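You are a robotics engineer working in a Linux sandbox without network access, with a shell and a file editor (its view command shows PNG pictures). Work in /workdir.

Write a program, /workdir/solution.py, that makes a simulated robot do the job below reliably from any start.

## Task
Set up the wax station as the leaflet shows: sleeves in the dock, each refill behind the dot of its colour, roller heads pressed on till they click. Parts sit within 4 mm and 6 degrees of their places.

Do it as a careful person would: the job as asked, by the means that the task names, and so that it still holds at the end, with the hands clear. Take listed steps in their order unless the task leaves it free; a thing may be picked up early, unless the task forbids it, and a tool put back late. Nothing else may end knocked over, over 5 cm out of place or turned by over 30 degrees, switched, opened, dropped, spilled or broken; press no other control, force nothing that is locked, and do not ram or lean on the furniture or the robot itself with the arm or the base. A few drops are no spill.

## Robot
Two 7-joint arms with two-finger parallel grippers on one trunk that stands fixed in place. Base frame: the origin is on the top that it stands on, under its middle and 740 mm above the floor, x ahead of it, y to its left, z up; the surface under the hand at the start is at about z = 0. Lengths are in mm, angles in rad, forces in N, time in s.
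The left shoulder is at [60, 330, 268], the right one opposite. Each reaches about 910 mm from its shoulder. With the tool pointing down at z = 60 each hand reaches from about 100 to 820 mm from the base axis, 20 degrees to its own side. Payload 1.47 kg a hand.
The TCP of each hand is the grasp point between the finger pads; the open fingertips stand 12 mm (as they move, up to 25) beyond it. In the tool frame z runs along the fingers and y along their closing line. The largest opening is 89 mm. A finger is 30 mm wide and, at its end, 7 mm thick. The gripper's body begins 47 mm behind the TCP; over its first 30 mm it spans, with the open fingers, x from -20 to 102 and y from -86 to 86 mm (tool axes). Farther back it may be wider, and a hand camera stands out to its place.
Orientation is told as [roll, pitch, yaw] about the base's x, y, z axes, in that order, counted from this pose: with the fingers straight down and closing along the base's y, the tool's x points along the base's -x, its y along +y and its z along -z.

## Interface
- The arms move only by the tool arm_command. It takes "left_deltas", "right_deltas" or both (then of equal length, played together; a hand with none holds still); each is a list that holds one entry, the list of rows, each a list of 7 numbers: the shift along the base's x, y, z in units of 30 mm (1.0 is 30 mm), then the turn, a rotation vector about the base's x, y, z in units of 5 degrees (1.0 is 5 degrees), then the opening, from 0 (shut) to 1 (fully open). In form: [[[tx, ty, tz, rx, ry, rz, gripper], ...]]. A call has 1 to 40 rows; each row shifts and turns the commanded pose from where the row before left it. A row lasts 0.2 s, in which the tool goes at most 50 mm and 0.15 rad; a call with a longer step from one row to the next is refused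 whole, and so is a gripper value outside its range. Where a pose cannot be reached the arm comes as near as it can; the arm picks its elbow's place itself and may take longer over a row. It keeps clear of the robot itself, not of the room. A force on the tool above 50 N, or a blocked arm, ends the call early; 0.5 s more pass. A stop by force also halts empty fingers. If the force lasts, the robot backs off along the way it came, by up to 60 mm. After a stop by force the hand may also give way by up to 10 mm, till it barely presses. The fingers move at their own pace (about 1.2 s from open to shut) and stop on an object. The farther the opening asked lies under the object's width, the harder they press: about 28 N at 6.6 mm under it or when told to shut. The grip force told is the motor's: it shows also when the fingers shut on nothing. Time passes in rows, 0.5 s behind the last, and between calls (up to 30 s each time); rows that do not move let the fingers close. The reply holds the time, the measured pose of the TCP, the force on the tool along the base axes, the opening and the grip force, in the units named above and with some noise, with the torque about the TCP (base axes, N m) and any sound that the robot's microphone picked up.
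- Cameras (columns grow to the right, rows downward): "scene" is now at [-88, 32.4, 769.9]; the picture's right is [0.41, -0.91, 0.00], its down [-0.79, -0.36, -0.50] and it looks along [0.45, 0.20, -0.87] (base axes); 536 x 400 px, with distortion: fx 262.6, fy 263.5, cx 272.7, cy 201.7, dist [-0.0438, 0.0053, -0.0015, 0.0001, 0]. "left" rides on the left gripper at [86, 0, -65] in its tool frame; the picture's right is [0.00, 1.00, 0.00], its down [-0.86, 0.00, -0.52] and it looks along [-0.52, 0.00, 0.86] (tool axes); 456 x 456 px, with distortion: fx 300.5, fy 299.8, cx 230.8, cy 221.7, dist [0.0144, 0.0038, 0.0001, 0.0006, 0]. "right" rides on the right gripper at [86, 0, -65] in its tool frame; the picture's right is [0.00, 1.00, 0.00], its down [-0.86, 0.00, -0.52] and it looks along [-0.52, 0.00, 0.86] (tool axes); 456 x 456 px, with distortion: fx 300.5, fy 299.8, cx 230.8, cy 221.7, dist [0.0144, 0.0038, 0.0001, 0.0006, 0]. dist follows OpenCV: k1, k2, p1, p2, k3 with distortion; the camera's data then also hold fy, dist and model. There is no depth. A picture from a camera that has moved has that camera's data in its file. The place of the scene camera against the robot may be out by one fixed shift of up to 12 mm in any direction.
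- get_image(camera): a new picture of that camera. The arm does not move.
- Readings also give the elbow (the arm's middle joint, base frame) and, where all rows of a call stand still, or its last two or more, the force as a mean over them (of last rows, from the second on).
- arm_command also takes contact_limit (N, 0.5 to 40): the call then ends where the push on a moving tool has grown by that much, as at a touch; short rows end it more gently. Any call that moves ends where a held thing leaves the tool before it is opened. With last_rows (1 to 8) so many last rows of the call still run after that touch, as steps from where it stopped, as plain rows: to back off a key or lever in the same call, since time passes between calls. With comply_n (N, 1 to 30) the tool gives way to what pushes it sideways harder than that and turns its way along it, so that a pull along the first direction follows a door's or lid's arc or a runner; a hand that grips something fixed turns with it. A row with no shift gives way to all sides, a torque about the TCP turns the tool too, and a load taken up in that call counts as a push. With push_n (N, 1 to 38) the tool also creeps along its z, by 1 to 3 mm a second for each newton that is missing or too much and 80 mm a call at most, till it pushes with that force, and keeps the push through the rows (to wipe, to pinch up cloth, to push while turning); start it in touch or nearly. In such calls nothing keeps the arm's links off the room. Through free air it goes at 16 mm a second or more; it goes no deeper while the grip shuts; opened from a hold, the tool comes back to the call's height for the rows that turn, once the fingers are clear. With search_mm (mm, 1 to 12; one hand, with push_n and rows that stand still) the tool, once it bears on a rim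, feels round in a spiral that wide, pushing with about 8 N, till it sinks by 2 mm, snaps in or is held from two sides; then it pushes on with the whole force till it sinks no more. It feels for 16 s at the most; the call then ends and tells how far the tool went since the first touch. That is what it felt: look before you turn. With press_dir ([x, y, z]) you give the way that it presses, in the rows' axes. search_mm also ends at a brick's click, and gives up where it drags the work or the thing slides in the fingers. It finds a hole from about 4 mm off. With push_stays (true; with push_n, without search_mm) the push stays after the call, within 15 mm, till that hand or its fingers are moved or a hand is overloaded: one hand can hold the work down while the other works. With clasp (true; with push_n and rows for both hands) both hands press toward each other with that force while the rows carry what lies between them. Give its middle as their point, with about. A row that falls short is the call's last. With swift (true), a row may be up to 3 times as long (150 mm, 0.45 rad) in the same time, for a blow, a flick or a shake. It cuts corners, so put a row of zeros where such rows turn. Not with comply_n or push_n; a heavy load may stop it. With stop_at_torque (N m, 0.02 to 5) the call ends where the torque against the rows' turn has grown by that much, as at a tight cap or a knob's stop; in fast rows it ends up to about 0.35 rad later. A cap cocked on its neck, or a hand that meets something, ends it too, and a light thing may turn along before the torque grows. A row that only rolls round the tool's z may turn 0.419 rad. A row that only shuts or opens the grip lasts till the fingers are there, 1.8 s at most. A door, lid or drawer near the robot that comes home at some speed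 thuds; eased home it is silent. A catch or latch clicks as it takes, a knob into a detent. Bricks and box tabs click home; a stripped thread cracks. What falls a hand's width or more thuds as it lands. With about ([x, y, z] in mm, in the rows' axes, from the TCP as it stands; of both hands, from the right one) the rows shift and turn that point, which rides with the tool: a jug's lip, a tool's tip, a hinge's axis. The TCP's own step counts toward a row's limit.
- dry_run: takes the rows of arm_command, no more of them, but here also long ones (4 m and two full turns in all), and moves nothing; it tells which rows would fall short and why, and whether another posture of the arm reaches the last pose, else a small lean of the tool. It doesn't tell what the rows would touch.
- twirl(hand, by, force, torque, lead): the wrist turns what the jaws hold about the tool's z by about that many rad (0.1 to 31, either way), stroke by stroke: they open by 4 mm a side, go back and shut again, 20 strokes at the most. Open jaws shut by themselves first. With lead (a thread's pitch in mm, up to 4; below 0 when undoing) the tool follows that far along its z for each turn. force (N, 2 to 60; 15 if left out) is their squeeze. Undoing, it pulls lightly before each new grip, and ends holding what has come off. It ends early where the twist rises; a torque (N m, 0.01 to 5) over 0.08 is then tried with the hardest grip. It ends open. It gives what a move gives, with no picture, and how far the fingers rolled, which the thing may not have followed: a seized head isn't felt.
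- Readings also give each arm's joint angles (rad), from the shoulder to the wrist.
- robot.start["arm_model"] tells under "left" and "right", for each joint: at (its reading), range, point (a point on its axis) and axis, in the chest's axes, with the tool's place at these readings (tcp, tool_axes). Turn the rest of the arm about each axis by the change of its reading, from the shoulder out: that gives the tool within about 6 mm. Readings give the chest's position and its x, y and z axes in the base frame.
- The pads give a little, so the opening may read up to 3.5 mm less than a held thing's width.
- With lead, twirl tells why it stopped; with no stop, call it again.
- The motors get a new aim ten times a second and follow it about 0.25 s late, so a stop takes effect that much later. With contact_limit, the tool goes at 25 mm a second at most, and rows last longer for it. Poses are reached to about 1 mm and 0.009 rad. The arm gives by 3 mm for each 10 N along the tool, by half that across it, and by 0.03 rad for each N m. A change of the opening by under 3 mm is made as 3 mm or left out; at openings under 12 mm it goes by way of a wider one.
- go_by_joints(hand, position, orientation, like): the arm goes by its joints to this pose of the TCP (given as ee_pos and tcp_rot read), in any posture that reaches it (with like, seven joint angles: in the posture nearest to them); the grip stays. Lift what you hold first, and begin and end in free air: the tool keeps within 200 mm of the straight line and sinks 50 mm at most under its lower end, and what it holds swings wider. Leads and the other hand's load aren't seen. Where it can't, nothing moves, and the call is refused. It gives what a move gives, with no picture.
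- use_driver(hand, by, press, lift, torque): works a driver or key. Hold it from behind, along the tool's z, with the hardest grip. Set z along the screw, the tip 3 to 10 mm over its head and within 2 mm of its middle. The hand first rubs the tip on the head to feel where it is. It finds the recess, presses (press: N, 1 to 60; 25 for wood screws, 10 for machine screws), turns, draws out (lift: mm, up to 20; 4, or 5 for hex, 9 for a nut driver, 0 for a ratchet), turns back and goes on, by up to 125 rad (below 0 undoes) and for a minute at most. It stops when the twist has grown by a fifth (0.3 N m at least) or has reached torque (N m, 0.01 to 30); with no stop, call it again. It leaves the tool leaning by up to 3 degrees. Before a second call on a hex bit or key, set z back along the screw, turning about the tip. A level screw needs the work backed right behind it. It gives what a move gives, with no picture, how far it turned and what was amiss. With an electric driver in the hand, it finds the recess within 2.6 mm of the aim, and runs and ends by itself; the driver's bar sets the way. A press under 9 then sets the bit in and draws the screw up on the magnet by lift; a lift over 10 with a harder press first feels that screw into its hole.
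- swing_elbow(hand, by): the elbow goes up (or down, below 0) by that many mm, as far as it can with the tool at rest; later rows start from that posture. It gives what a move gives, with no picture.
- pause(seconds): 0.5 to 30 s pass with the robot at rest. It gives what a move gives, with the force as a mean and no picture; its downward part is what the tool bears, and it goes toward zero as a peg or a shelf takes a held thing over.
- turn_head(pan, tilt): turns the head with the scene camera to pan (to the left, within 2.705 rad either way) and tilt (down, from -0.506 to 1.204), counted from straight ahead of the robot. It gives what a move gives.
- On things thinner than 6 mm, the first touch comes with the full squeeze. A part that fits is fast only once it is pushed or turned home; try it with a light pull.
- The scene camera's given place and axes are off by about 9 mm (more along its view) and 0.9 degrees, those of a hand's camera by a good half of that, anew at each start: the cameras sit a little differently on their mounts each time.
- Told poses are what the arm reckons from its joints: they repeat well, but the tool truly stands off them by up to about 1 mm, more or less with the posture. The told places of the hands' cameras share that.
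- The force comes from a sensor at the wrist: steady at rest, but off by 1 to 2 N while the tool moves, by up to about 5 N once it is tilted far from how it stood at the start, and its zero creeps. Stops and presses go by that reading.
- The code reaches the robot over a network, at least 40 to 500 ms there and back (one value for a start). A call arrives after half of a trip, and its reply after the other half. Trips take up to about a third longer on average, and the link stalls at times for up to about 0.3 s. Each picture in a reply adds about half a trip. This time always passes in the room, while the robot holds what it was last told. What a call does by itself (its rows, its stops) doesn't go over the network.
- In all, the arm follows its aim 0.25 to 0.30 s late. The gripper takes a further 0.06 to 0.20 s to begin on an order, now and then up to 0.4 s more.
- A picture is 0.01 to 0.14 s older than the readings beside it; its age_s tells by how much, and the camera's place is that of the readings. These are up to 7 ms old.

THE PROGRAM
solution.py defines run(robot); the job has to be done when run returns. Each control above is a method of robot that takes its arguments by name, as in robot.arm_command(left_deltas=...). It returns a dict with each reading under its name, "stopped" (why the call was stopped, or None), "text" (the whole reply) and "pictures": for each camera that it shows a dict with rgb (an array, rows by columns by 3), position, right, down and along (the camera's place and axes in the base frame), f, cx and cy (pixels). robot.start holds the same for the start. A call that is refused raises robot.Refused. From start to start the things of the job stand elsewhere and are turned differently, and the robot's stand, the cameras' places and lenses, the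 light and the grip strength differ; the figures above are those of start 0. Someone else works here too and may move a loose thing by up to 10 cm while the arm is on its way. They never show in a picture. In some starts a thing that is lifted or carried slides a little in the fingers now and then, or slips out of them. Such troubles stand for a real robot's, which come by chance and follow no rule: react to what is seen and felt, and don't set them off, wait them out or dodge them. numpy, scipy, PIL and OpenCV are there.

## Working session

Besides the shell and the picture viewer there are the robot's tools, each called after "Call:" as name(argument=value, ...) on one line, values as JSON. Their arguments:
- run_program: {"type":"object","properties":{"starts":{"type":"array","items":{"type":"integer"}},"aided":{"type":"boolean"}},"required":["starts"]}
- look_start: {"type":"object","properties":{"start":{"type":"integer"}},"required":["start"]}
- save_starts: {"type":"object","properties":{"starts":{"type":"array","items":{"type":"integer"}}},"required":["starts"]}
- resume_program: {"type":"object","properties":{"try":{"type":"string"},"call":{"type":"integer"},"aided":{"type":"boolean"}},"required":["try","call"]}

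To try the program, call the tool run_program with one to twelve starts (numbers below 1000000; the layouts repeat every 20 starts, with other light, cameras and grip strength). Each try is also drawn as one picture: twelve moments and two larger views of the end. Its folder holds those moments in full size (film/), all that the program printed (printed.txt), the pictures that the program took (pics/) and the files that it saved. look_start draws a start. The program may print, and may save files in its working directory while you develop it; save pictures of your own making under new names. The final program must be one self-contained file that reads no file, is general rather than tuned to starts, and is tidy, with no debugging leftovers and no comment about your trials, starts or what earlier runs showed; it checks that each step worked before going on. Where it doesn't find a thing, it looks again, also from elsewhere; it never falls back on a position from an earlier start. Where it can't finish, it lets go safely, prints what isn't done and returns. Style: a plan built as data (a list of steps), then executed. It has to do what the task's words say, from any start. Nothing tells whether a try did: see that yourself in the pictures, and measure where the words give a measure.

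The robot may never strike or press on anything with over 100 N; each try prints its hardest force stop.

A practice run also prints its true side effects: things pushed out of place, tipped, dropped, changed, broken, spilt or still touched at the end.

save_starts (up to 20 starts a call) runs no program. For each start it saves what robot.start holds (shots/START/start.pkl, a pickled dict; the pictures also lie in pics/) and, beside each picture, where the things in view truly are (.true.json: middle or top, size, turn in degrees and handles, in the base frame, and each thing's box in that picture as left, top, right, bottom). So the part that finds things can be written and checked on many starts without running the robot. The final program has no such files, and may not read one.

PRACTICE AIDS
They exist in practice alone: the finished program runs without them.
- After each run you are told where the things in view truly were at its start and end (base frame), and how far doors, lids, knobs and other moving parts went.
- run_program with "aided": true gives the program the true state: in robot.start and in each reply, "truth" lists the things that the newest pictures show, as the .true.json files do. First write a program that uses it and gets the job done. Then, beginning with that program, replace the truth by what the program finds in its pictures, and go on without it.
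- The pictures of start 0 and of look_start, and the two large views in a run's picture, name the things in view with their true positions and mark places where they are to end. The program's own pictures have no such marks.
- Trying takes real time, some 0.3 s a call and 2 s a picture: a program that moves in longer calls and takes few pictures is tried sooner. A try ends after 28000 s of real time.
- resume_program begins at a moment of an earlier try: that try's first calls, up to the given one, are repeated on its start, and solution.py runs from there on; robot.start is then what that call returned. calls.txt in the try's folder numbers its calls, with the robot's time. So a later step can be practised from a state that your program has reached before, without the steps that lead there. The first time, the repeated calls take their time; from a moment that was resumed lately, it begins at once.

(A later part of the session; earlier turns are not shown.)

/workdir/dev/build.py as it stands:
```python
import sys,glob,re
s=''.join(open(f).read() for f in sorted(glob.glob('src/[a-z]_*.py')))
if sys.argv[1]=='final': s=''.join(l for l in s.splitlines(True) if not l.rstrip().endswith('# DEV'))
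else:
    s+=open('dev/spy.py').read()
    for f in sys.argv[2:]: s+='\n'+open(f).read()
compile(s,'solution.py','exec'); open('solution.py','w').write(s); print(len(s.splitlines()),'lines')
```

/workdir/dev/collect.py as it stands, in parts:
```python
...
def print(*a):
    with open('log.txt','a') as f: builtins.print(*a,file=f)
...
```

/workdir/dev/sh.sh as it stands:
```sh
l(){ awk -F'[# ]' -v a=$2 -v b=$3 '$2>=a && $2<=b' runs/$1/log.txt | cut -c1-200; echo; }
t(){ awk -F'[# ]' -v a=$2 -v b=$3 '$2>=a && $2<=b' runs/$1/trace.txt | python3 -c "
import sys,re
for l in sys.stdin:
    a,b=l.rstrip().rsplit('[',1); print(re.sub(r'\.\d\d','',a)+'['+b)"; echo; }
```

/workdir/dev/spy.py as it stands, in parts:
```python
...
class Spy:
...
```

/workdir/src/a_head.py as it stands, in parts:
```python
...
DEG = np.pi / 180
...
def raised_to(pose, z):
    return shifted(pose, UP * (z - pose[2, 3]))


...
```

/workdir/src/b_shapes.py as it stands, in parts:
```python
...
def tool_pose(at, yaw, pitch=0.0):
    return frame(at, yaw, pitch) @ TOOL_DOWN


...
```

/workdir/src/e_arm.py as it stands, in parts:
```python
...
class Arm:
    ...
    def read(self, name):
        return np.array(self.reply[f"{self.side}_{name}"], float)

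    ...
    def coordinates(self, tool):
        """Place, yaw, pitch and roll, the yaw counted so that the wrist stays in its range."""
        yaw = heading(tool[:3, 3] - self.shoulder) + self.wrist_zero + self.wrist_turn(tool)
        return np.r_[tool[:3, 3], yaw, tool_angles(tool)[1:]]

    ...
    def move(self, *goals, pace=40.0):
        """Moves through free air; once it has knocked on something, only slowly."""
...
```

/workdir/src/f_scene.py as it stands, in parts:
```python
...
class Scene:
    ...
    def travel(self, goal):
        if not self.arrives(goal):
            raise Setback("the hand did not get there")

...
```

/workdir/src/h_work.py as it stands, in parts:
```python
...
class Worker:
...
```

Call:
run_program(starts=[17,2,3,16,6,8], aided=true)

```text
start 17: the program ran to its end; ended at 1077 s after 714 calls; force stops 0; side effects: none; picture: runs/024_start17/film.png
truly, at the start (base frame, mm): wax heater dock middle [277.0, 196.0, 23.0], turned -89.0 degrees; heater sleeve middle [231.0, 553.0, 56.0], turned 56.0 degrees; honey wax refill middle [289.0, -94.0, 66.0], turned -78.0 degrees; heater sleeve middle [220.0, 470.0, 56.0], turned -90.0 degrees; aloe wax refill middle [305.0, -165.0, 66.0], turned -78.0 degrees; heater sleeve middle [220.0, 382.0, 56.0], turned -90.0 degrees; berry wax refill middle [274.0, -24.0, 66.0], turned -78.0 degrees; roller head middle [194.0, -33.0, 21.0], turned -78.0 degrees; roller head middle [211.0, -112.0, 21.0], turned -78.0 degrees; roller head middle [228.0, -190.0, 21.0], turned -78.0 degrees; wax station leaflet middle [479.0, 155.0, 133.0], turned -94.0 degrees; wax refill board middle [250.0, -103.0, 15.0], turned -78.0 degrees
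truly, at the end (base frame, mm): wax heater dock middle [277.0, 196.0, 23.0], turned -89.0 degrees; heater sleeve middle [284.0, 274.0, 68.0], turned -89.0 degrees; honey wax refill middle [284.0, 274.0, 88.0], turned -89.0 degrees; heater sleeve middle [287.0, 119.0, 68.0], turned 91.0 degrees; aloe wax refill middle [286.0, 197.0, 88.0], turned -89.0 degrees; heater sleeve middle [286.0, 197.0, 68.0], turned -89.0 degrees; berry wax refill middle [288.0, 120.0, 88.0], turned -89.0 degrees; roller head middle [288.0, 120.0, 153.0], turned -89.0 degrees; roller head middle [284.0, 274.0, 153.0], turned -89.0 degrees; roller head middle [286.0, 197.0, 153.0], turned -89.0 degrees; heater sleeve board middle [220.0, 470.0, 3.0], turned -90.0 degrees

start 2: the program ran to its end; ended at 1138 s after 637 calls; force stops 0; side effects: none; picture: runs/024_start2/film.png
truly, at the start (base frame, mm): wax heater dock middle [349.0, 135.0, 23.0], turned -91.0 degrees; heater sleeve middle [308.0, 540.0, 56.0], turned 38.0 degrees; honey wax refill middle [360.0, -140.0, 66.0], turned -90.0 degrees; heater sleeve middle [320.0, 420.0, 56.0], turned -90.0 degrees; aloe wax refill middle [360.0, -212.0, 66.0], turned -90.0 degrees; heater sleeve middle [320.0, 332.0, 56.0], turned -90.0 degrees; berry wax refill middle [360.0, -68.0, 66.0], turned -90.0 degrees; roller head middle [280.0, -60.0, 21.0], turned -90.0 degrees; roller head middle [280.0, -140.0, 21.0], turned -90.0 degrees; roller head middle [298.0, -235.0, 21.0], turned 76.0 degrees; wax station leaflet middle [582.0, 129.0, 133.0], turned -92.0 degrees; wax refill board middle [320.0, -140.0, 15.0], turned -90.0 degrees
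truly, at the end (base frame, mm): wax heater dock middle [349.0, 135.0, 23.0], turned -91.0 degrees; heater sleeve middle [359.0, 212.0, 68.0], turned -91.0 degrees; honey wax refill middle [358.0, 213.0, 88.0], turned -91.0 degrees; heater sleeve middle [358.0, 135.0, 68.0], turned -92.0 degrees; aloe wax refill middle [358.0, 136.0, 88.0], turned 88.0 degrees; heater sleeve middle [356.0, 56.0, 68.0], turned -92.0 degrees; berry wax refill middle [357.0, 55.0, 88.0], turned -92.0 degrees; roller head middle [358.0, 213.0, 153.0], turned -91.0 degrees; roller head middle [357.0, 55.0, 153.0], turned -92.0 degrees; roller head middle [358.0, 136.0, 153.0], turned 87.0 degrees; heater sleeve board middle [320.0, 420.0, 3.0], turned -90.0 degrees

start 3: the program ran to its end; ended at 1657 s after 728 calls; force stops 0; side effects: none; picture: runs/024_start3/film.png
truly, at the start (base frame, mm): wax heater dock middle [335.0, 175.0, 23.0], turned -79.0 degrees; heater sleeve middle [306.0, 563.0, 56.0], turned 151.0 degrees; honey wax refill middle [369.0, -100.0, 66.0], turned -85.0 degrees; heater sleeve middle [320.0, 470.0, 56.0], turned -90.0 degrees; aloe wax refill middle [375.0, -172.0, 66.0], turned -85.0 degrees; heater sleeve middle [317.0, 369.0, 56.0], turned 11.0 degrees; berry wax refill middle [363.0, -29.0, 66.0], turned -85.0 degrees; roller head middle [282.0, -28.0, 21.0], turned -85.0 degrees; roller head middle [289.0, -107.0, 21.0], turned -85.0 degrees; roller head middle [296.0, -187.0, 21.0], turned -85.0 degrees; wax station leaflet middle [558.0, 188.0, 133.0], turned -91.0 degrees; wax refill board middle [329.0, -104.0, 15.0], turned -85.0 degrees
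truly, at the end (base frame, mm): wax heater dock middle [336.0, 175.0, 23.0], turned -79.0 degrees; heater sleeve middle [328.0, 254.0, 68.0], turned 101.0 degrees; honey wax refill middle [328.0, 255.0, 88.0], turned -79.0 degrees; heater sleeve middle [343.0, 177.0, 68.0], turned -79.0 degrees; aloe wax refill middle [343.0, 177.0, 88.0], turned -79.0 degrees; heater sleeve middle [189.0, -137.0, 31.0], turned 107.0 degrees; berry wax refill middle [363.0, -29.0, 66.0], turned -85.0 degrees; roller head middle [343.0, 177.0, 153.0], turned 100.0 degrees; roller head middle [328.0, 255.0, 153.0], turned -79.0 degrees; roller head middle [327.0, -122.0, 19.0], turned -86.0 degrees; heater sleeve board middle [320.0, 470.0, 3.0], turned -90.0 degrees
Not done: sleeve in bay 3, because the hand did not get there.
Not done: refill in bay 3, because there is no sleeve in bay 3.
Not done: head in bay 3, because there is no refill in bay 3.

start 16: the program ran to its end; ended at 932 s after 556 calls; force stops 0; side effects: none; picture: runs/024_start16/film.png
truly, at the start (base frame, mm): wax heater dock middle [300.0, 191.0, 23.0], turned -70.0 degrees; heater sleeve middle [270.0, 558.0, 56.0], turned -90.0 degrees; honey wax refill middle [310.0, -90.0, 66.0], turned -90.0 degrees; heater sleeve middle [259.0, 476.0, 56.0], turned 174.0 degrees; aloe wax refill middle [310.0, -162.0, 66.0], turned -90.0 degrees; heater sleeve middle [270.0, 382.0, 56.0], turned -90.0 degrees; berry wax refill middle [310.0, -18.0, 66.0], turned -90.0 degrees; roller head middle [230.0, -10.0, 21.0], turned -90.0 degrees; roller head middle [230.0, -90.0, 21.0], turned -90.0 degrees; roller head middle [230.0, -170.0, 21.0], turned -90.0 degrees; wax station leaflet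 middle [523.0, 183.0, 133.0], turned -90.0 degrees; wax refill board middle [270.0, -90.0, 15.0], turned -90.0 degrees; heater sleeve board middle [270.0, 470.0, 3.0], turned -90.0 degrees
truly, at the end (base frame, mm): wax heater dock middle [300.0, 190.0, 23.0], turned -70.0 degrees; heater sleeve middle [308.0, 193.0, 68.0], turned 110.0 degrees; honey wax refill middle [280.0, 266.0, 88.0], turned -70.0 degrees; heater sleeve middle [281.0, 266.0, 68.0], turned 110.0 degrees; aloe wax refill middle [308.0, 192.0, 88.0], turned -70.0 degrees; heater sleeve middle [333.0, 121.0, 68.0], turned -70.0 degrees; berry wax refill middle [333.0, 121.0, 88.0], turned -70.0 degrees; roller head middle [333.0, 121.0, 153.0], turned -70.0 degrees; roller head middle [280.0, 266.0, 153.0], turned -70.0 degrees; roller head middle [308.0, 192.0, 153.0], turned -70.0 degrees; heater sleeve board middle [270.0, 470.0, 3.0], turned -90.0 degrees

start 6: the program ran to its end; ended at 1648 s after 798 calls; force stops 0; side effects: none; picture: runs/024_start6/film.png
truly, at the start (base frame, mm): wax heater dock middle [399.0, 136.0, 23.0], turned -94.0 degrees; heater sleeve middle [320.0, 508.0, 56.0], turned -90.0 degrees; honey wax refill middle [360.0, -140.0, 66.0], turned -90.0 degrees; heater sleeve middle [301.0, 410.0, 56.0], turned 75.0 degrees; aloe wax refill middle [360.0, -212.0, 66.0], turned -90.0 degrees; heater sleeve middle [320.0, 332.0, 56.0], turned -90.0 degrees; berry wax refill middle [360.0, -68.0, 66.0], turned -90.0 degrees; roller head middle [280.0, -60.0, 21.0], turned -90.0 degrees; roller head middle [269.0, -130.0, 21.0], turned 2.0 degrees; roller head middle [280.0, -220.0, 21.0], turned -90.0 degrees; wax station leaflet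 middle [567.0, 108.0, 133.0], turned -90.0 degrees; wax refill board middle [320.0, -140.0, 15.0], turned -90.0 degrees; heater sleeve board middle [320.0, 420.0, 3.0], turned -90.0 degrees
truly, at the end (base frame, mm): wax heater dock middle [399.0, 136.0, 23.0], turned -94.0 degrees; heater sleeve middle [401.0, 58.0, 68.0], turned 86.0 degrees; honey wax refill middle [412.0, 215.0, 88.0], turned -94.0 degrees; heater sleeve middle [407.0, 136.0, 68.0], turned 86.0 degrees; aloe wax refill middle [406.0, 137.0, 88.0], turned -94.0 degrees; heater sleeve middle [413.0, 214.0, 68.0], turned -94.0 degrees; berry wax refill middle [400.0, 59.0, 88.0], turned -94.0 degrees; roller head middle [412.0, 215.0, 153.0], turned -95.0 degrees; roller head middle [400.0, 59.0, 153.0], turned 86.0 degrees; roller head middle [406.0, 137.0, 153.0], turned -94.0 degrees; heater sleeve board middle [320.0, 420.0, 3.0], turned -90.0 degrees

start 8: the program ran to its end; ended at 4030 s after 2682 calls; force stops 0; side effects: none; picture: runs/024_start8/film.png
truly, at the start (base frame, mm): wax heater dock middle [338.0, 187.0, 23.0], turned -89.0 degrees; heater sleeve middle [305.0, 568.0, 56.0], turned -89.0 degrees; honey wax refill middle [360.0, -90.0, 66.0], turned -90.0 degrees; heater sleeve middle [321.0, 489.0, 56.0], turned -95.0 degrees; aloe wax refill middle [360.0, -162.0, 66.0], turned -90.0 degrees; heater sleeve middle [306.0, 380.0, 56.0], turned -129.0 degrees; berry wax refill middle [360.0, -18.0, 66.0], turned -90.0 degrees; roller head middle [280.0, -10.0, 21.0], turned -90.0 degrees; roller head middle [280.0, -90.0, 21.0], turned -90.0 degrees; roller head middle [280.0, -170.0, 21.0], turned -90.0 degrees; wax station leaflet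 middle [551.0, 250.0, 133.0], turned -94.0 degrees; wax refill board middle [320.0, -90.0, 15.0], turned -90.0 degrees; heater sleeve board middle [306.0, 480.0, 3.0], turned -89.0 degrees
truly, at the end (base frame, mm): wax heater dock middle [338.0, 187.0, 23.0], turned -89.0 degrees; heater sleeve middle [346.0, 186.0, 68.0], turned 92.0 degrees; honey wax refill middle [155.0, 2.0, 12.0], turned 71.0 degrees; heater sleeve middle [347.0, 109.0, 68.0], turned 91.0 degrees; aloe wax refill middle [242.0, -32.0, 17.0], turned -1.0 degrees; heater sleeve middle [344.0, 264.0, 68.0], turned 92.0 degrees; berry wax refill middle [347.0, 109.0, 88.0], turned -89.0 degrees; roller head middle [309.0, -16.0, 21.0], turned -96.0 degrees; roller head middle [281.0, -90.0, 21.0], turned -92.0 degrees; roller head middle [347.0, 109.0, 153.0], turned -89.0 degrees; heater sleeve board middle [305.0, 481.0, 3.0], turned -90.0 degrees
Not done: refill in bay 1, because the refill does not stay upright.
Not done: refill in bay 2, because the left arm does not get out of the way.
Not done: head in bay 1, because there is no refill in bay 1.
Not done: head in bay 2, because there is no refill in bay 2.
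```

```bash
cd /workdir; python3 dev/sum.py 024 | grep -E "^024|^    " | cut -c1-200
```

```text
024_start16
    #91 LAY none sleeve
    #117 LAY none refill
    #240 LAY no place head
    #316 STANDUP left sleeve <121 -248 31 y-143 t91> 38 [80 45 0]
    #327 SETDOWN <130 -51 0 y100 t0> [100 -44 -0] [191 135 451]
    #437 SETBACK head in bay 1 the head is no longer where it was
024_start17
    #89 LAY none sleeve
    #187 LAY done refill <218 -287 11 y90 t90>
    #254 LAY no place head
    #358 STANDUP right sleeve <138 -150 30 y-88 t90> 38 [-99 -10 0]
    #369 SETDOWN <112 33 30 y93 t90> [19 -10 0] [318 -318 414]
    #386 STANDUP left sleeve <207 67 31 y-35 t90> 38 [19 -0 -0]
    #398 SETDOWN <120 149 32 y-35 t90> [99 0 -0] [60 373 562]
    #411 STANDUP left sleeve <120 149 31 y142 t90> 38 [99 -35 0]
    #422 SETDOWN <130 149 0 y160 t0> [-19 54 0] [306 476 349]
    #491 STANDUP left refill <218 -287 13 y90 t91> 49 [-179 -1 0]
    #502 SETDOWN <150 207 11 y9 t90> [99 -0 0] [195 484 482]
    #520 STANDUP left refill <150 207 11 y9 t90> 49 [99 -35 -0]
    #536 SETDOWN <310 -250 -0 y10 t0> [99 54 -0] [56 142 499]
    #595 SETBACK head in bay 1 the head is no longer where it was
024_start2
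    #100 LAY done sleeve <121 214 31 y-31 t90>
    #179 LAY done refill <257 53 11 y-70 t90>
    #259 LAY done head <199 -131 25 y100 t90>
    #344 STANDUP left sleeve <121 213 31 y144 t91> 38 [118 -35 0]
    #356 SETDOWN <130 99 -0 y160 t0> [-19 54 0] [330 431 343]
    #420 STANDUP left refill <258 52 11 y-70 t91> 49 [19 -1 0]
    #431 SETDOWN <105 18 11 y69 t90> [159 -0 -0] [83 262 557]
    #444 STANDUP left refill <105 17 14 y70 t92> 49 [-19 36 -0]
    #456 SETDOWN <188 -50 0 y-169 t0> [99 -55 0] [98 78 423]
    #588 STANDUP left head <198 -132 25 y-85 t91> 25 [99 45 0]
    #600 SETDOWN <192 -5 8 y119 t25> [119 -19 0] [295 298 448]
024_start3
    #69 LAY SETBACK it slipped out of the fingers
    #160 LAY done refill <262 62 24 y160 t90>
    #227 LAY no place head
    #303 STANDUP left sleeve <173 -89 30 y138 t90> 38 [108 -0 0]
    #304 SETBACK sleeve in bay 3 the hand did not get there
    #329 STANDUP left sleeve <173 -89 31 y125 t90> 38 [108 -0 0]
    #330 SETBACK sleeve in bay 3 the hand did not get there
    #355 STANDUP left sleeve <173 -89 31 y155 t90> 38 [108 -20 0]
    #356 SETBACK sleeve in bay 3 the hand did not get there
    #380 STANDUP left sleeve <173 -89 31 y13 t90> 38 [108 0 -0]
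    #381 SETBACK sleeve in bay 3 the hand did not get there
    #405 STANDUP left sleeve <173 -89 31 y29 t90> 38 [108 -20 -0]
    #406 SETBACK sleeve in bay 3 the hand did not get there
    #431 STANDUP left sleeve <173 -89 30 y-72 t90> 38 [108 0 0]
    #432 SETBACK sleeve in bay 3 the hand did not get there
    #457 STANDUP left sleeve <173 -89 31 y-60 t90> 38 [108 -19 -0]
    #458 SETBACK sleeve in bay 3 the hand did not get there
    #483 STANDUP left sleeve <173 -89 31 y-42 t90> 38 [108 0 -0]
    #484 SETBACK sleeve in bay 3 the hand did not get there
    #507 STANDUP left refill <263 60 25 y-18 t90> 23 [159 0 -0]
    #520 SETDOWN <105 20 24 y-131 t90> [-20 0 -0] [84 273 559]
    #533 STANDUP left refill <105 19 25 y179 t90> 23 [-20 35 -0]
    #542 SETBACK refill in bay 1 it slipped out of the fingers
    #565 STANDUP left refill <96 19 25 y166 t90> 23 [-19 35 -0]
    #576 SETDOWN <160 49 0 y119 t0> [119 -54 0] [-9 93 434]
    #677 SETBACK head in bay 2 it slipped out of the fingers
024_start6
    #93 LAY SETBACK the sleeve is no longer where it was
    #179 LAY done refill <110 -117 24 y20 t90>
    #246 LAY no place head
    #297 SETBACK sleeve in bay 2 it slipped out of the fingers
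    #320 STANDUP left sleeve <200 191 20 y96 t91> 62 [-173 -0 0]
    #332 SETDOWN <112 17 20 y70 t90> [159 -0 0] [-200 190 308]
    #349 STANDUP left sleeve <112 16 19 y69 t90> 62 [-20 35 -0]
    #360 SETDOWN <190 100 0 y-150 t0> [120 -55 -0] [113 160 506]
    #374 SETBACK sleeve in bay 2 it slipped out of the fingers
    #397 STANDUP left sleeve <492 382 31 y-38 t90> 38 [-169 0 0]
    #409 SETDOWN <113 17 30 y-20 t90> [-20 -0 0] [277 357 469]
    #422 STANDUP left sleeve <207 -17 32 y-58 t90> 38 [159 0 0]
    #433 SETDOWN <115 15 31 y24 t90> [-20 -0 0] [308 367 428]
    #446 STANDUP left sleeve <115 15 32 y-178 t91> 38 [-20 40 -0]
    #458 SETDOWN <190 99 2 y119 t0> [119 -49 0] [35 142 497]
    #500 STANDUP left sleeve <127 113 19 y-56 t90> 62 [-146 0 0]
    #512 SETDOWN <112 18 20 y69 t90> [-20 0 0] [309 362 427]
    #525 STANDUP left sleeve <111 18 20 y70 t91> 62 [-19 36 -0]
    #537 SETDOWN <190 99 -0 y-150 t0> [120 -55 -0] [34 117 473]
    #601 STANDUP left refill <110 -117 24 y95 t90> 23 [20 -0 0]
    #613 SETDOWN <248 48 24 y-30 t90> [-119 0 0] [82 253 555]
    #626 STANDUP left refill <247 48 24 y92 t90> 23 [59 -35 0]
    #637 SETDOWN <158 50 -0 y160 t0> [-19 55 0] [321 362 405]
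024_start8
    #63 ! ['the left forearm leant on something, up to 14 N'] [165 149 68] 38
    #64 ! ['the left forearm leant on something, up to 52 N', 'stopped in row 11 (left hand): the arm was blocked (forearm on something outside)'] [167 150 52] 38
    #65 ! ['the left forearm leant on something, up to 22 N'] [167 150 52] 54
    #66 ! ['the left forearm leant on something, up to 19 N'] [207 150 82] 54
    #98 ! ['the left forearm leant on something, up to 52 N', 'stopped in row 2 (left hand): the arm was blocked (forearm on something outside)'] [164 152 83] 53
    #98 LAY SETBACK the fingers met something at the sleeve
    #189 LAY done refill <141 -46 11 y-170 t90>
    #272 LAY no place head
    #368 STANDUP left sleeve <82 151 32 y-133 t90> 38 [-1 45 -0]
    #405 SETDOWN <190 152 -0 y79 t0> [79 -44 0] [-51 84 394]
    #445 STANDUP left refill <140 -48 10 y-170 t89> 49 [99 -0 -0]
    #458 SETDOWN <101 49 11 y90 t90> [0 0 0] [29 158 509]
    #473 STANDUP left refill <102 47 14 y90 t92> 49 [0 2 -0]
    #486 SETDOWN <101 49 11 y89 t90> [-0 -0 -0] [25 158 509]
    #501 STANDUP left refill <103 48 14 y90 t92> 49 [0 1 0]
    #508 SETBACK refill in bay 1 the fingers did not get the refill right
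    #538 STANDUP left refill <102 48 14 y90 t92> 49 [-0 21 0]
    #551 SETDOWN <102 49 13 y90 t90> [0 20 0] [97 122 477]
    #569 STANDUP left refill <102 49 14 y90 t92> 49 [0 21 0]
    #582 SETDOWN <101 49 12 y90 t90> [0 20 0] [98 121 476]
    #600 STANDUP left refill <102 48 14 y90 t92> 49 [0 21 0]
    #613 SETDOWN <101 50 13 y90 t90> [0 20 -0] [99 123 479]
    #631 STANDUP left refill <101 49 14 y90 t92> 49 [0 21 0]
    #644 SETDOWN <101 49 13 y89 t90> [-0 20 0] [99 121 476]
    #662 STANDUP left refill <102 48 14 y90 t92> 49 [0 22 0]
    #676 SETDOWN <101 49 12 y90 t90> [0 20 -0] [99 123 478]
    #694 STANDUP left refill <102 48 14 y90 t92> 49 [0 22 -0]
    #709 SETDOWN <102 50 12 y90 t90> [0 20 0] [97 122 477]
    #711 SETBACK refill in bay 1 the refill does not stay upright
    #741 STANDUP left refill <102 49 14 y90 t92> 49 [0 21 0]
```

```bash
cd /workdir && . dev/sh.sh; t 024_start3 290 306; t 024_start3 320 330; t 024_start8 58 64; t 024_start17 412 422; l 024_start8 466 473; grep -n "out of the way" runs/024_start8/log.txt | head -1; l 024_start6 452 470 | grep -v "large\|lean"
```

```text
#291 549.4 left 22 {} [196 -139 215] [0 -4 153] [0 0 0] 88 [94 248 553] [1.02 0.12 0.26 1.92 0.03 1.16 0.79]
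#293 554.9 left 18 {} [208 -97 215] [0 14 63] [0 0 0] 88 [57 320 566] [1.00 -0.15 0.15 2.30 0.30 0.85 -1.07]
#295 560.1 left 18 {} [161 -112 216] [0 -15 -41] [0 0 0] 88 [51 328 565] [1.23 -0.18 0.17 2.33 -0.19 0.79 -2.35]
#297 564.3 left 22 {} [170 -142 215] [0 -15 17] [0 0 0] 88 [76 250 554] [1.19 0.10 0.27 1.96 -0.31 1.16 -1.24]
#304 571.9 left 21 {} [170 -142 215] [0 -15 17] [0 0 0] 54 [76 250 554] [1.19 0.10 0.27 1.96 -0.31 1.15 -1.24]
#305 574.0 right 5 {} [259 -559 339] [-0 0 -120] [0 -0 0] 88 [-118 -386 500] [0.14 -0.81 -0.63 2.23 -0.44 1.62 -1.40]
#306 576.0 left 5 {} [171 -142 330] [0 -14 17] [0 0 -0] 54 [70 264 558] [1.18 0.05 0.29 1.70 -0.27 1.45 -1.32]

#321 630.2 left 18 {} [162 -110 215] [0 -15 -41] [0 0 0] 88 [4 320 560] [0.56 -0.27 0.81 2.34 0.05 0.78 -2.53]
#323 634.2 left 21 {} [171 -142 215] [-0 -15 17] [0 0 0] 88 [110 252 551] [0.47 0.18 1.04 1.96 -0.45 1.19 -1.14]
#330 641.6 left 21 {} [171 -142 215] [-0 -15 17] [0 0 -0] 54 [109 252 550] [0.47 0.18 1.04 1.96 -0.45 1.19 -1.14]

#58 121.3 left 3 {} [194 -34 117] [-0 -34 100] [0 -0 0] 53 [-9 144 490] [-0.98 -0.62 2.10 1.90 0.33 1.53 -0.47]
#59 123.7 left 8 {'contact_limit': 6} [191 -12 85] [-0 -34 99] [0 0 0] 53 [-14 146 490] [-0.95 -0.63 2.10 2.01 0.35 1.43 -0.49]
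#60 125.3 left 1 {} [191 -12 85] [-0 -34 99] [0 -0 0] 38 [-16 146 490] [-0.95 -0.63 2.10 2.01 0.35 1.43 -0.49]
#62 128.5 left 10 {} [192 -12 215] [-0 -34 99] [0 0 -1] 38 [4 198 529] [-0.82 -0.41 1.93 1.86 0.17 1.72 -0.41]
#63 134.9 left 28 {} [165 149 68] [0 55 0] [0 0 -0] 38 [249 555 228] [-1.05 1.68 1.42 2.50 -0.80 1.67 -1.63]
#64 137.7 left 16 {'contact_limit': 4} [167 150 52] [1 53 0] [0 0 -1] 38 [251 555 228] [-1.04 1.68 1.39 2.49 -0.84 1.66 -1.65]

#412 576.6 left 12 {} [139 41 92] [0 -35 99] [-0 -0 0] 54 [73 230 548] [1.57 0.17 -0.25 2.28 -0.00 1.32 -0.08]
#414 577.8 left 2 {} [138 47 85] [0 -34 99] [-0 -0 0] 54 [73 234 549] [1.57 0.16 -0.25 2.31 -0.01 1.28 -0.08]
#415 580.0 left 8 {'contact_limit': 6} [134 69 54] [0 -34 99] [0 -0 0] 54 [72 230 548] [1.56 0.17 -0.24 2.41 -0.00 1.17 -0.08]
#416 581.4 left 1 {} [134 68 54] [0 -34 99] [-0 -1 0] 38 [73 228 548] [1.56 0.17 -0.24 2.41 -0.01 1.17 -0.09]
#418 584.6 left 12 {} [134 68 214] [0 -34 99] [0 -0 -0] 38 [75 318 565] [1.64 -0.14 -0.29 2.23 -0.06 1.65 -0.04]
#421 592.4 left 32 {} [151 141 105] [0 54 -19] [-0 -0 -0] 38 [301 481 356] [2.40 -1.25 -1.64 2.44 -0.50 1.61 -1.95]
#422 595.8 left 15 {'contact_limit': 4} [151 141 81] [0 54 -19] [-0 -1 0] 38 [306 476 349] [2.42 -1.26 -1.71 2.43 -0.55 1.58 -1.97]

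#468   near refill <102.8 47.8 14.3 y90.8 t92>(err 0.7 -0.4 0.2 y0.8) 0.58
#468 found refill <102.9 47.7 14.5 y90.8 t92>(err 0.8 -0.5 0.4 y0.8) 0.58
#468   lean refill <102.4 48.2 13.1 y90.6 t92>(err 0.4 -0.1 -0.8 y0.6) 91.84 0.01
#473   STANDUP left refill <102.9 47.7 14.5 y90.8 t92>(err 0.8 -0.5 0.4 y0.8) 49 [0.79 2.03 -0.18]

574:#2445 SETBACK refill in bay 2 the left arm does not get out of the way
#453   gripped sleeve 38.00 -0.21 0.77
#458   SETDOWN <190.5 99.7 2.1 y119.8 t0> [119.69 -49.90 0.11] [35.00 142.00 497.00]
#464   near sleeve <188.6 103.2 0.0 y119.5 t0>(err -0.4 0.3 0.0 y0.5) 0.85
#467   hover sleeve <188.5 103.5 -0.6 y119.2 t0>(err -0.5 0.6 -0.6 y0.2) 0.77
#467   grasp sleeve <188.6 103.2 -0.2 y119.4 t0>(err -0.4 0.3 -0.2 y0.4) 38 54 0.50 [-0.00 0.00 89.58]
```

```bash
cd /workdir && cat > dev/_x.py <<'E'
def run(robot):
    robot = Spy(robot); worker = Worker(robot); robot.worker = worker; a = worker.left
    a.wrist_zero = 168 * DEG; a.aim = a.coordinates(a.tool); a.opening = 0
    def p(s): print(s, a.at.round(), (a.read('tcp_rot') / DEG).round(), a.read('elbow').round(), a.read('joint angles').round(1))
    def up():
        try: a.reply = robot.swing_elbow(hand='left', by=300); a.aim = a.coordinates(a.tool)
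        except robot.Refused as e: print('refused', e)
        ex = [l[:100] for l in a.reply['text'].split('\n') if not l.startswith(('left', 'right', 'chest', 'head pan'))]
        p('  up %s' % ex)
    for at, yaw, pitch in (((165, 149), 0, 55), ((190, 0), 100, -55), ((150, 40), -20, 55), ((190, 100), 120, -55), ((250, -200), 100, 55), ((190, -100), 140, -55), ((190, -100), 90, 0)):
        a.travel(tool_pose((*at, 280), yaw * DEG, pitch * DEG), 280); p('over')
        up()
        a.move(raised_to(a.tool, 140), pace=15); p('  down')
        up()
E
python3 dev/build.py dev dev/_x.py
```

```text
1417 lines
```

Call:
resume_program(try="024_start8", call=62, aided=true)

```text
start 8: the program crashed; ended at 168 s after 13 calls; force stops 0; side effects: none; picture: runs/025_start8/film.png
truly, at the start (base frame, mm): wax heater dock middle [338.0, 187.0, 23.0], turned -89.0 degrees; heater sleeve middle [305.0, 568.0, 56.0], turned -89.0 degrees; honey wax refill middle [360.0, -90.0, 66.0], turned -90.0 degrees; heater sleeve middle [321.0, 489.0, 56.0], turned -95.0 degrees; aloe wax refill middle [360.0, -162.0, 66.0], turned -90.0 degrees; heater sleeve middle [306.0, 380.0, 56.0], turned -129.0 degrees; berry wax refill middle [360.0, -18.0, 66.0], turned -90.0 degrees; roller head middle [280.0, -10.0, 21.0], turned -90.0 degrees; roller head middle [280.0, -90.0, 21.0], turned -90.0 degrees; roller head middle [280.0, -170.0, 21.0], turned -90.0 degrees; wax station leaflet middle [551.0, 250.0, 133.0], turned -94.0 degrees; wax refill board middle [320.0, -90.0, 15.0], turned -90.0 degrees; heater sleeve board middle [306.0, 480.0, 3.0], turned -89.0 degrees
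truly, at the end (base frame, mm): wax heater dock middle [338.0, 187.0, 23.0], turned -89.0 degrees; heater sleeve middle [305.0, 568.0, 56.0], turned -89.0 degrees; honey wax refill middle [360.0, -90.0, 66.0], turned -90.0 degrees; heater sleeve middle [202.0, 94.0, 31.0], turned -150.0 degrees; aloe wax refill middle [360.0, -162.0, 66.0], turned -90.0 degrees; heater sleeve middle [306.0, 380.0, 56.0], turned -129.0 degrees; berry wax refill middle [360.0, -18.0, 66.0], turned -90.0 degrees; roller head middle [280.0, -90.0, 21.0], turned -90.0 degrees; roller head middle [280.0, -170.0, 21.0], turned -90.0 degrees; wax refill board middle [320.0, -90.0, 15.0], turned -90.0 degrees
over [166. 149. 280.] [ 0. 55.  0.] [288. 520. 244.] [-0.9  1.7  2.   2.4 -0.3  1.9 -1.2]
  up ['time: 136.0'] [166. 149. 279.] [ 0. 55.  0.] [ 97. 448. 539.] [-1.6  0.5  2.2  2.4  0.3  1.8 -2.3]
  down [166. 149. 140.] [ 0. 55.  0.] [110. 341. 561.] [-1.4  0.1  2.   2.5  0.4  1.5 -2.7]
  up ['time: 140.1'] [166. 149. 140.] [ 0. 55.  0.] [110. 341. 561.] [-1.4  0.1  2.   2.5  0.4  1.5 -2.7]
over [190.  -1. 280.] [  0. -55. 100.] [ 58. 160. 512.] [-1.4 -0.5  2.5  1.5 -0.   2.2 -0.3]
  up ['time: 147.2'] [190.  -0. 280.] [  0. -55. 100.] [ 85. 170. 518.] [-1.6 -0.4  2.9  1.5 -0.1  2.2 -0.2]
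  down [189.  -0. 140.] [  0. -55. 100.] [ 57. 127. 486.] [-1.4 -0.6  2.6  1.7  0.1  1.9 -0.3]
  up ['time: 151.5'] [190.  -0. 140.] [  0. -55. 100.] [ 81. 135. 492.] [-1.6 -0.6  2.8  1.7 -0.   1.8 -0.2]
over [151.  40. 280.] [ -0.  55. -20.] [304. 392. 427.] [-0.5  1.   1.8  2.  -0.1  1.8 -1.8]
  up ['time: 159.8'] [151.  40. 280.] [ -0.  55. -20.] [136. 313. 555.] [-0.5  0.2  1.5  2.   0.4  1.9 -2.5]
  down [151.  40. 140.] [ -0.  55. -20.] [226. 312. 514.] [-0.2  0.5  1.2  2.2  0.1  1.5 -2.4]
  up ['time: 164.5'] [151.  40. 140.] [ -0.  55. -20.] [155. 256. 540.] [ 0.5  0.3  0.5  2.2  0.4  1.6 -2.7]
Traceback (most recent call last):
  File "solution.py", line 1414, in run
    a.travel(tool_pose((*at, 280), yaw * DEG, pitch * DEG), 280); p('over')
    ~~~~~~~~^^^^^^^^^^^^^^^^^^^^^^^^^^^^^^^^^^^^^^^^^^^^^^^^^^^^
  File "solution.py", line 623, in travel
    self.move(*self.route(goal, height))
    ~~~~~~~~~^^^^^^^^^^^^^^^^^^^^^^^^^^^
  File "solution.py", line 600, in move
    raise Setback("the arm was stopped on its way")
<run_path>.Setback: the arm was stopped on its way
```

```bash
cd /workdir && . dev/sh.sh; grep -n "STEP refill in bay 2" runs/024_start8/log.txt | head -1; awk -F'[# ]' '$2>=2250' runs/024_start8/log.txt | grep -E "STANDUP|SETBACK|SETDOWN|calib|lean ref|!" | head -14 | cut -c1-170; t 024_start8 2425 2450; l 024_start6 80 93
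```

```text
531:#2181 STEP refill in bay 2
#2279   SETDOWN <360.2 -161.5 7.5 y90.5 t0> [90.47 9.80 -0.17] [163.80 78.90 389.00]
#2285   lean refill <359.9 -162.3 8.1 y90.8 t0>(err -0.2 0.7 0.1 y-0.2) 0.10 0.00
#2290   STANDUP left refill <360.0 -161.8 8.0 y90.8 t0>(err -0.2 1.0 0.0 y-0.2) 23 [90.79 9.80 -0.17]
#2379   SETDOWN <359.9 -161.2 8.0 y90.8 t1> [90.70 9.51 -0.40] [161.00 76.90 387.20]
#2385   lean refill <360.1 -162.7 8.5 y91.0 t0>(err -0.1 0.2 0.5 y0.0) 0.28 0.01
#2392   STANDUP left refill <360.4 -162.0 8.5 y91.1 t1>(err -0.0 0.5 0.5 y0.1) 23 [90.95 19.51 -0.42]
#2409   SETDOWN <189.2 -99.6 27.9 y79.7 t0> [79.53 20.28 -0.40] [41.20 175.00 520.90]
#2415   lean refill <189.0 -97.4 -0.4 y-100.6 t0>(err -0.0 -0.2 -0.4 y-0.6) 0.21 -0.00
#2424     ! ['heard: thud', 'stopped in row 7 (left hand): the held thing left the tool; the commanded pose is now the measured one'] [229.70 -5.90 268.80] 0.00
#2424 SETBACK refill in bay 2 it slipped out of the fingers
#2444   lean refill <240.7 -89.8 16.8 y179.1 t90>(err -0.4 0.2 -0.1 y0.1) 89.89 0.02
#2445 SETBACK refill in bay 2 the left arm does not get out of the way
#2465   lean refill <240.8 -90.0 17.1 y179.1 t90>(err -0.3 0.0 0.2 y0.1) 89.88 0.01
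#2466 SETBACK refill in bay 2 the left arm does not get out of the way
#2425 3392.8 right 4 {} [260 -560 340] [0 0 -120] [-1 -0 -0] 88 [-118 -385 500] [0.13 -0.81 -0.63 2.23 -0.44 1.62 -1.40]
#2426 3394.2 left 3 {} [229 -5 329] [0 -0 82] [-1 -0 0] 0 [36 184 526] [-1.05 -0.47 1.71 1.56 -2.68 -1.52 2.08]
#2427 3396.6 left 8 {} [310 -165 333] [0 24 89] [-1 0 0] 88 [120 118 469] [-1.63 -0.75 1.96 1.06 -2.09 -1.47 2.14]
#2429 3399.4 left 8 {} [310 24 333] [0 25 90] [-1 -0 0] 88 [69 268 559] [-0.81 -0.18 1.28 1.82 -2.54 -1.21 1.89]
#2431 3402.3 left 8 {} [310 214 333] [0 25 90] [-1 0 0] 88 [38 274 560] [-0.71 -0.33 0.55 2.11 -2.54 -1.44 1.26]
#2433 3405.2 left 8 {} [310 404 333] [0 25 90] [-1 0 0] 88 [87 344 564] [-0.87 -0.08 0.23 1.95 -2.78 -1.54 0.87]
#2435 3408.0 left 8 {} [310 554 333] [0 24 90] [-1 -0 0] 88 [110 465 528] [-1.47 0.36 0.76 1.50 -3.06 -1.66 0.86]
#2437 3443.0 left 19 {} [229 -46 213] [0 -5 46] [-1 0 0] 88 [-10 98 441] [-1.06 -0.94 1.56 1.71 -2.28 -1.47 1.21]
#2439 3447.9 left 18 {} [212 -3 214] [-0 14 136] [-1 -0 0] 88 [-96 130 424] [-0.72 -1.09 1.16 2.23 -2.04 -1.36 2.46]
#2441 3450.9 left 8 {} [270 -77 214] [0 -15 120] [-1 -0 0] 88 [134 89 427] [-1.73 -0.87 2.41 1.05 -2.66 -1.65 2.88]
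#2443 3453.4 left 22 {} [269 -56 213] [-0 -14 144] [-1 -0 0] 88 [112 91 437] [-1.59 -0.87 2.08 1.28 -2.42 -1.65 3.06]
#2445 3459.7 left 24 {} [268 -56 218] [0 -14 144] [-0 -0 0] 88 [111 91 439] [-1.59 -0.87 2.08 1.28 -2.42 -1.66 3.06]
#2446 3461.3 right 4 {} [260 -560 340] [0 0 -120] [-1 -0 -0] 88 [-118 -385 500] [0.13 -0.81 -0.63 2.23 -0.44 1.62 -1.40]
#2447 3462.3 left 5 {} [268 -55 222] [0 -14 144] [-1 -0 0] 88 [108 93 441] [-1.58 -0.85 2.07 1.29 -2.42 -1.66 3.06]
#2448 3465.7 left 13 {} [311 -165 334] [-0 25 89] [-1 -0 0] 88 [132 136 483] [-1.74 -0.64 2.27 1.04 -2.33 -1.37 2.23]
#2450 3468.5 left 8 {} [310 24 332] [-0 25 89] [-1 0 0] 88 [103 315 561] [-1.42 0.07 2.11 1.79 -2.83 -1.12 2.15]

#81   near sleeve <139.9 148.5 20.3 y-89.4 t91>(err -1.1 0.1 0.6 y0.6) 0.71
#81 found sleeve <139.9 148.5 20.4 y90.6 t91>(err -1.1 0.1 0.6 y0.6) 0.71
#81   lean sleeve <139.9 148.6 20.3 y90.6 t91>(err -1.1 0.1 0.6 y0.6) 90.80 0.00
#93   hover sleeve <140.9 147.2 17.2 y92.9 t91>(err -60.2 -47.3 -2.5 y-3.1) 0.09
#93 LAY SETBACK the sleeve is no longer where it was
```

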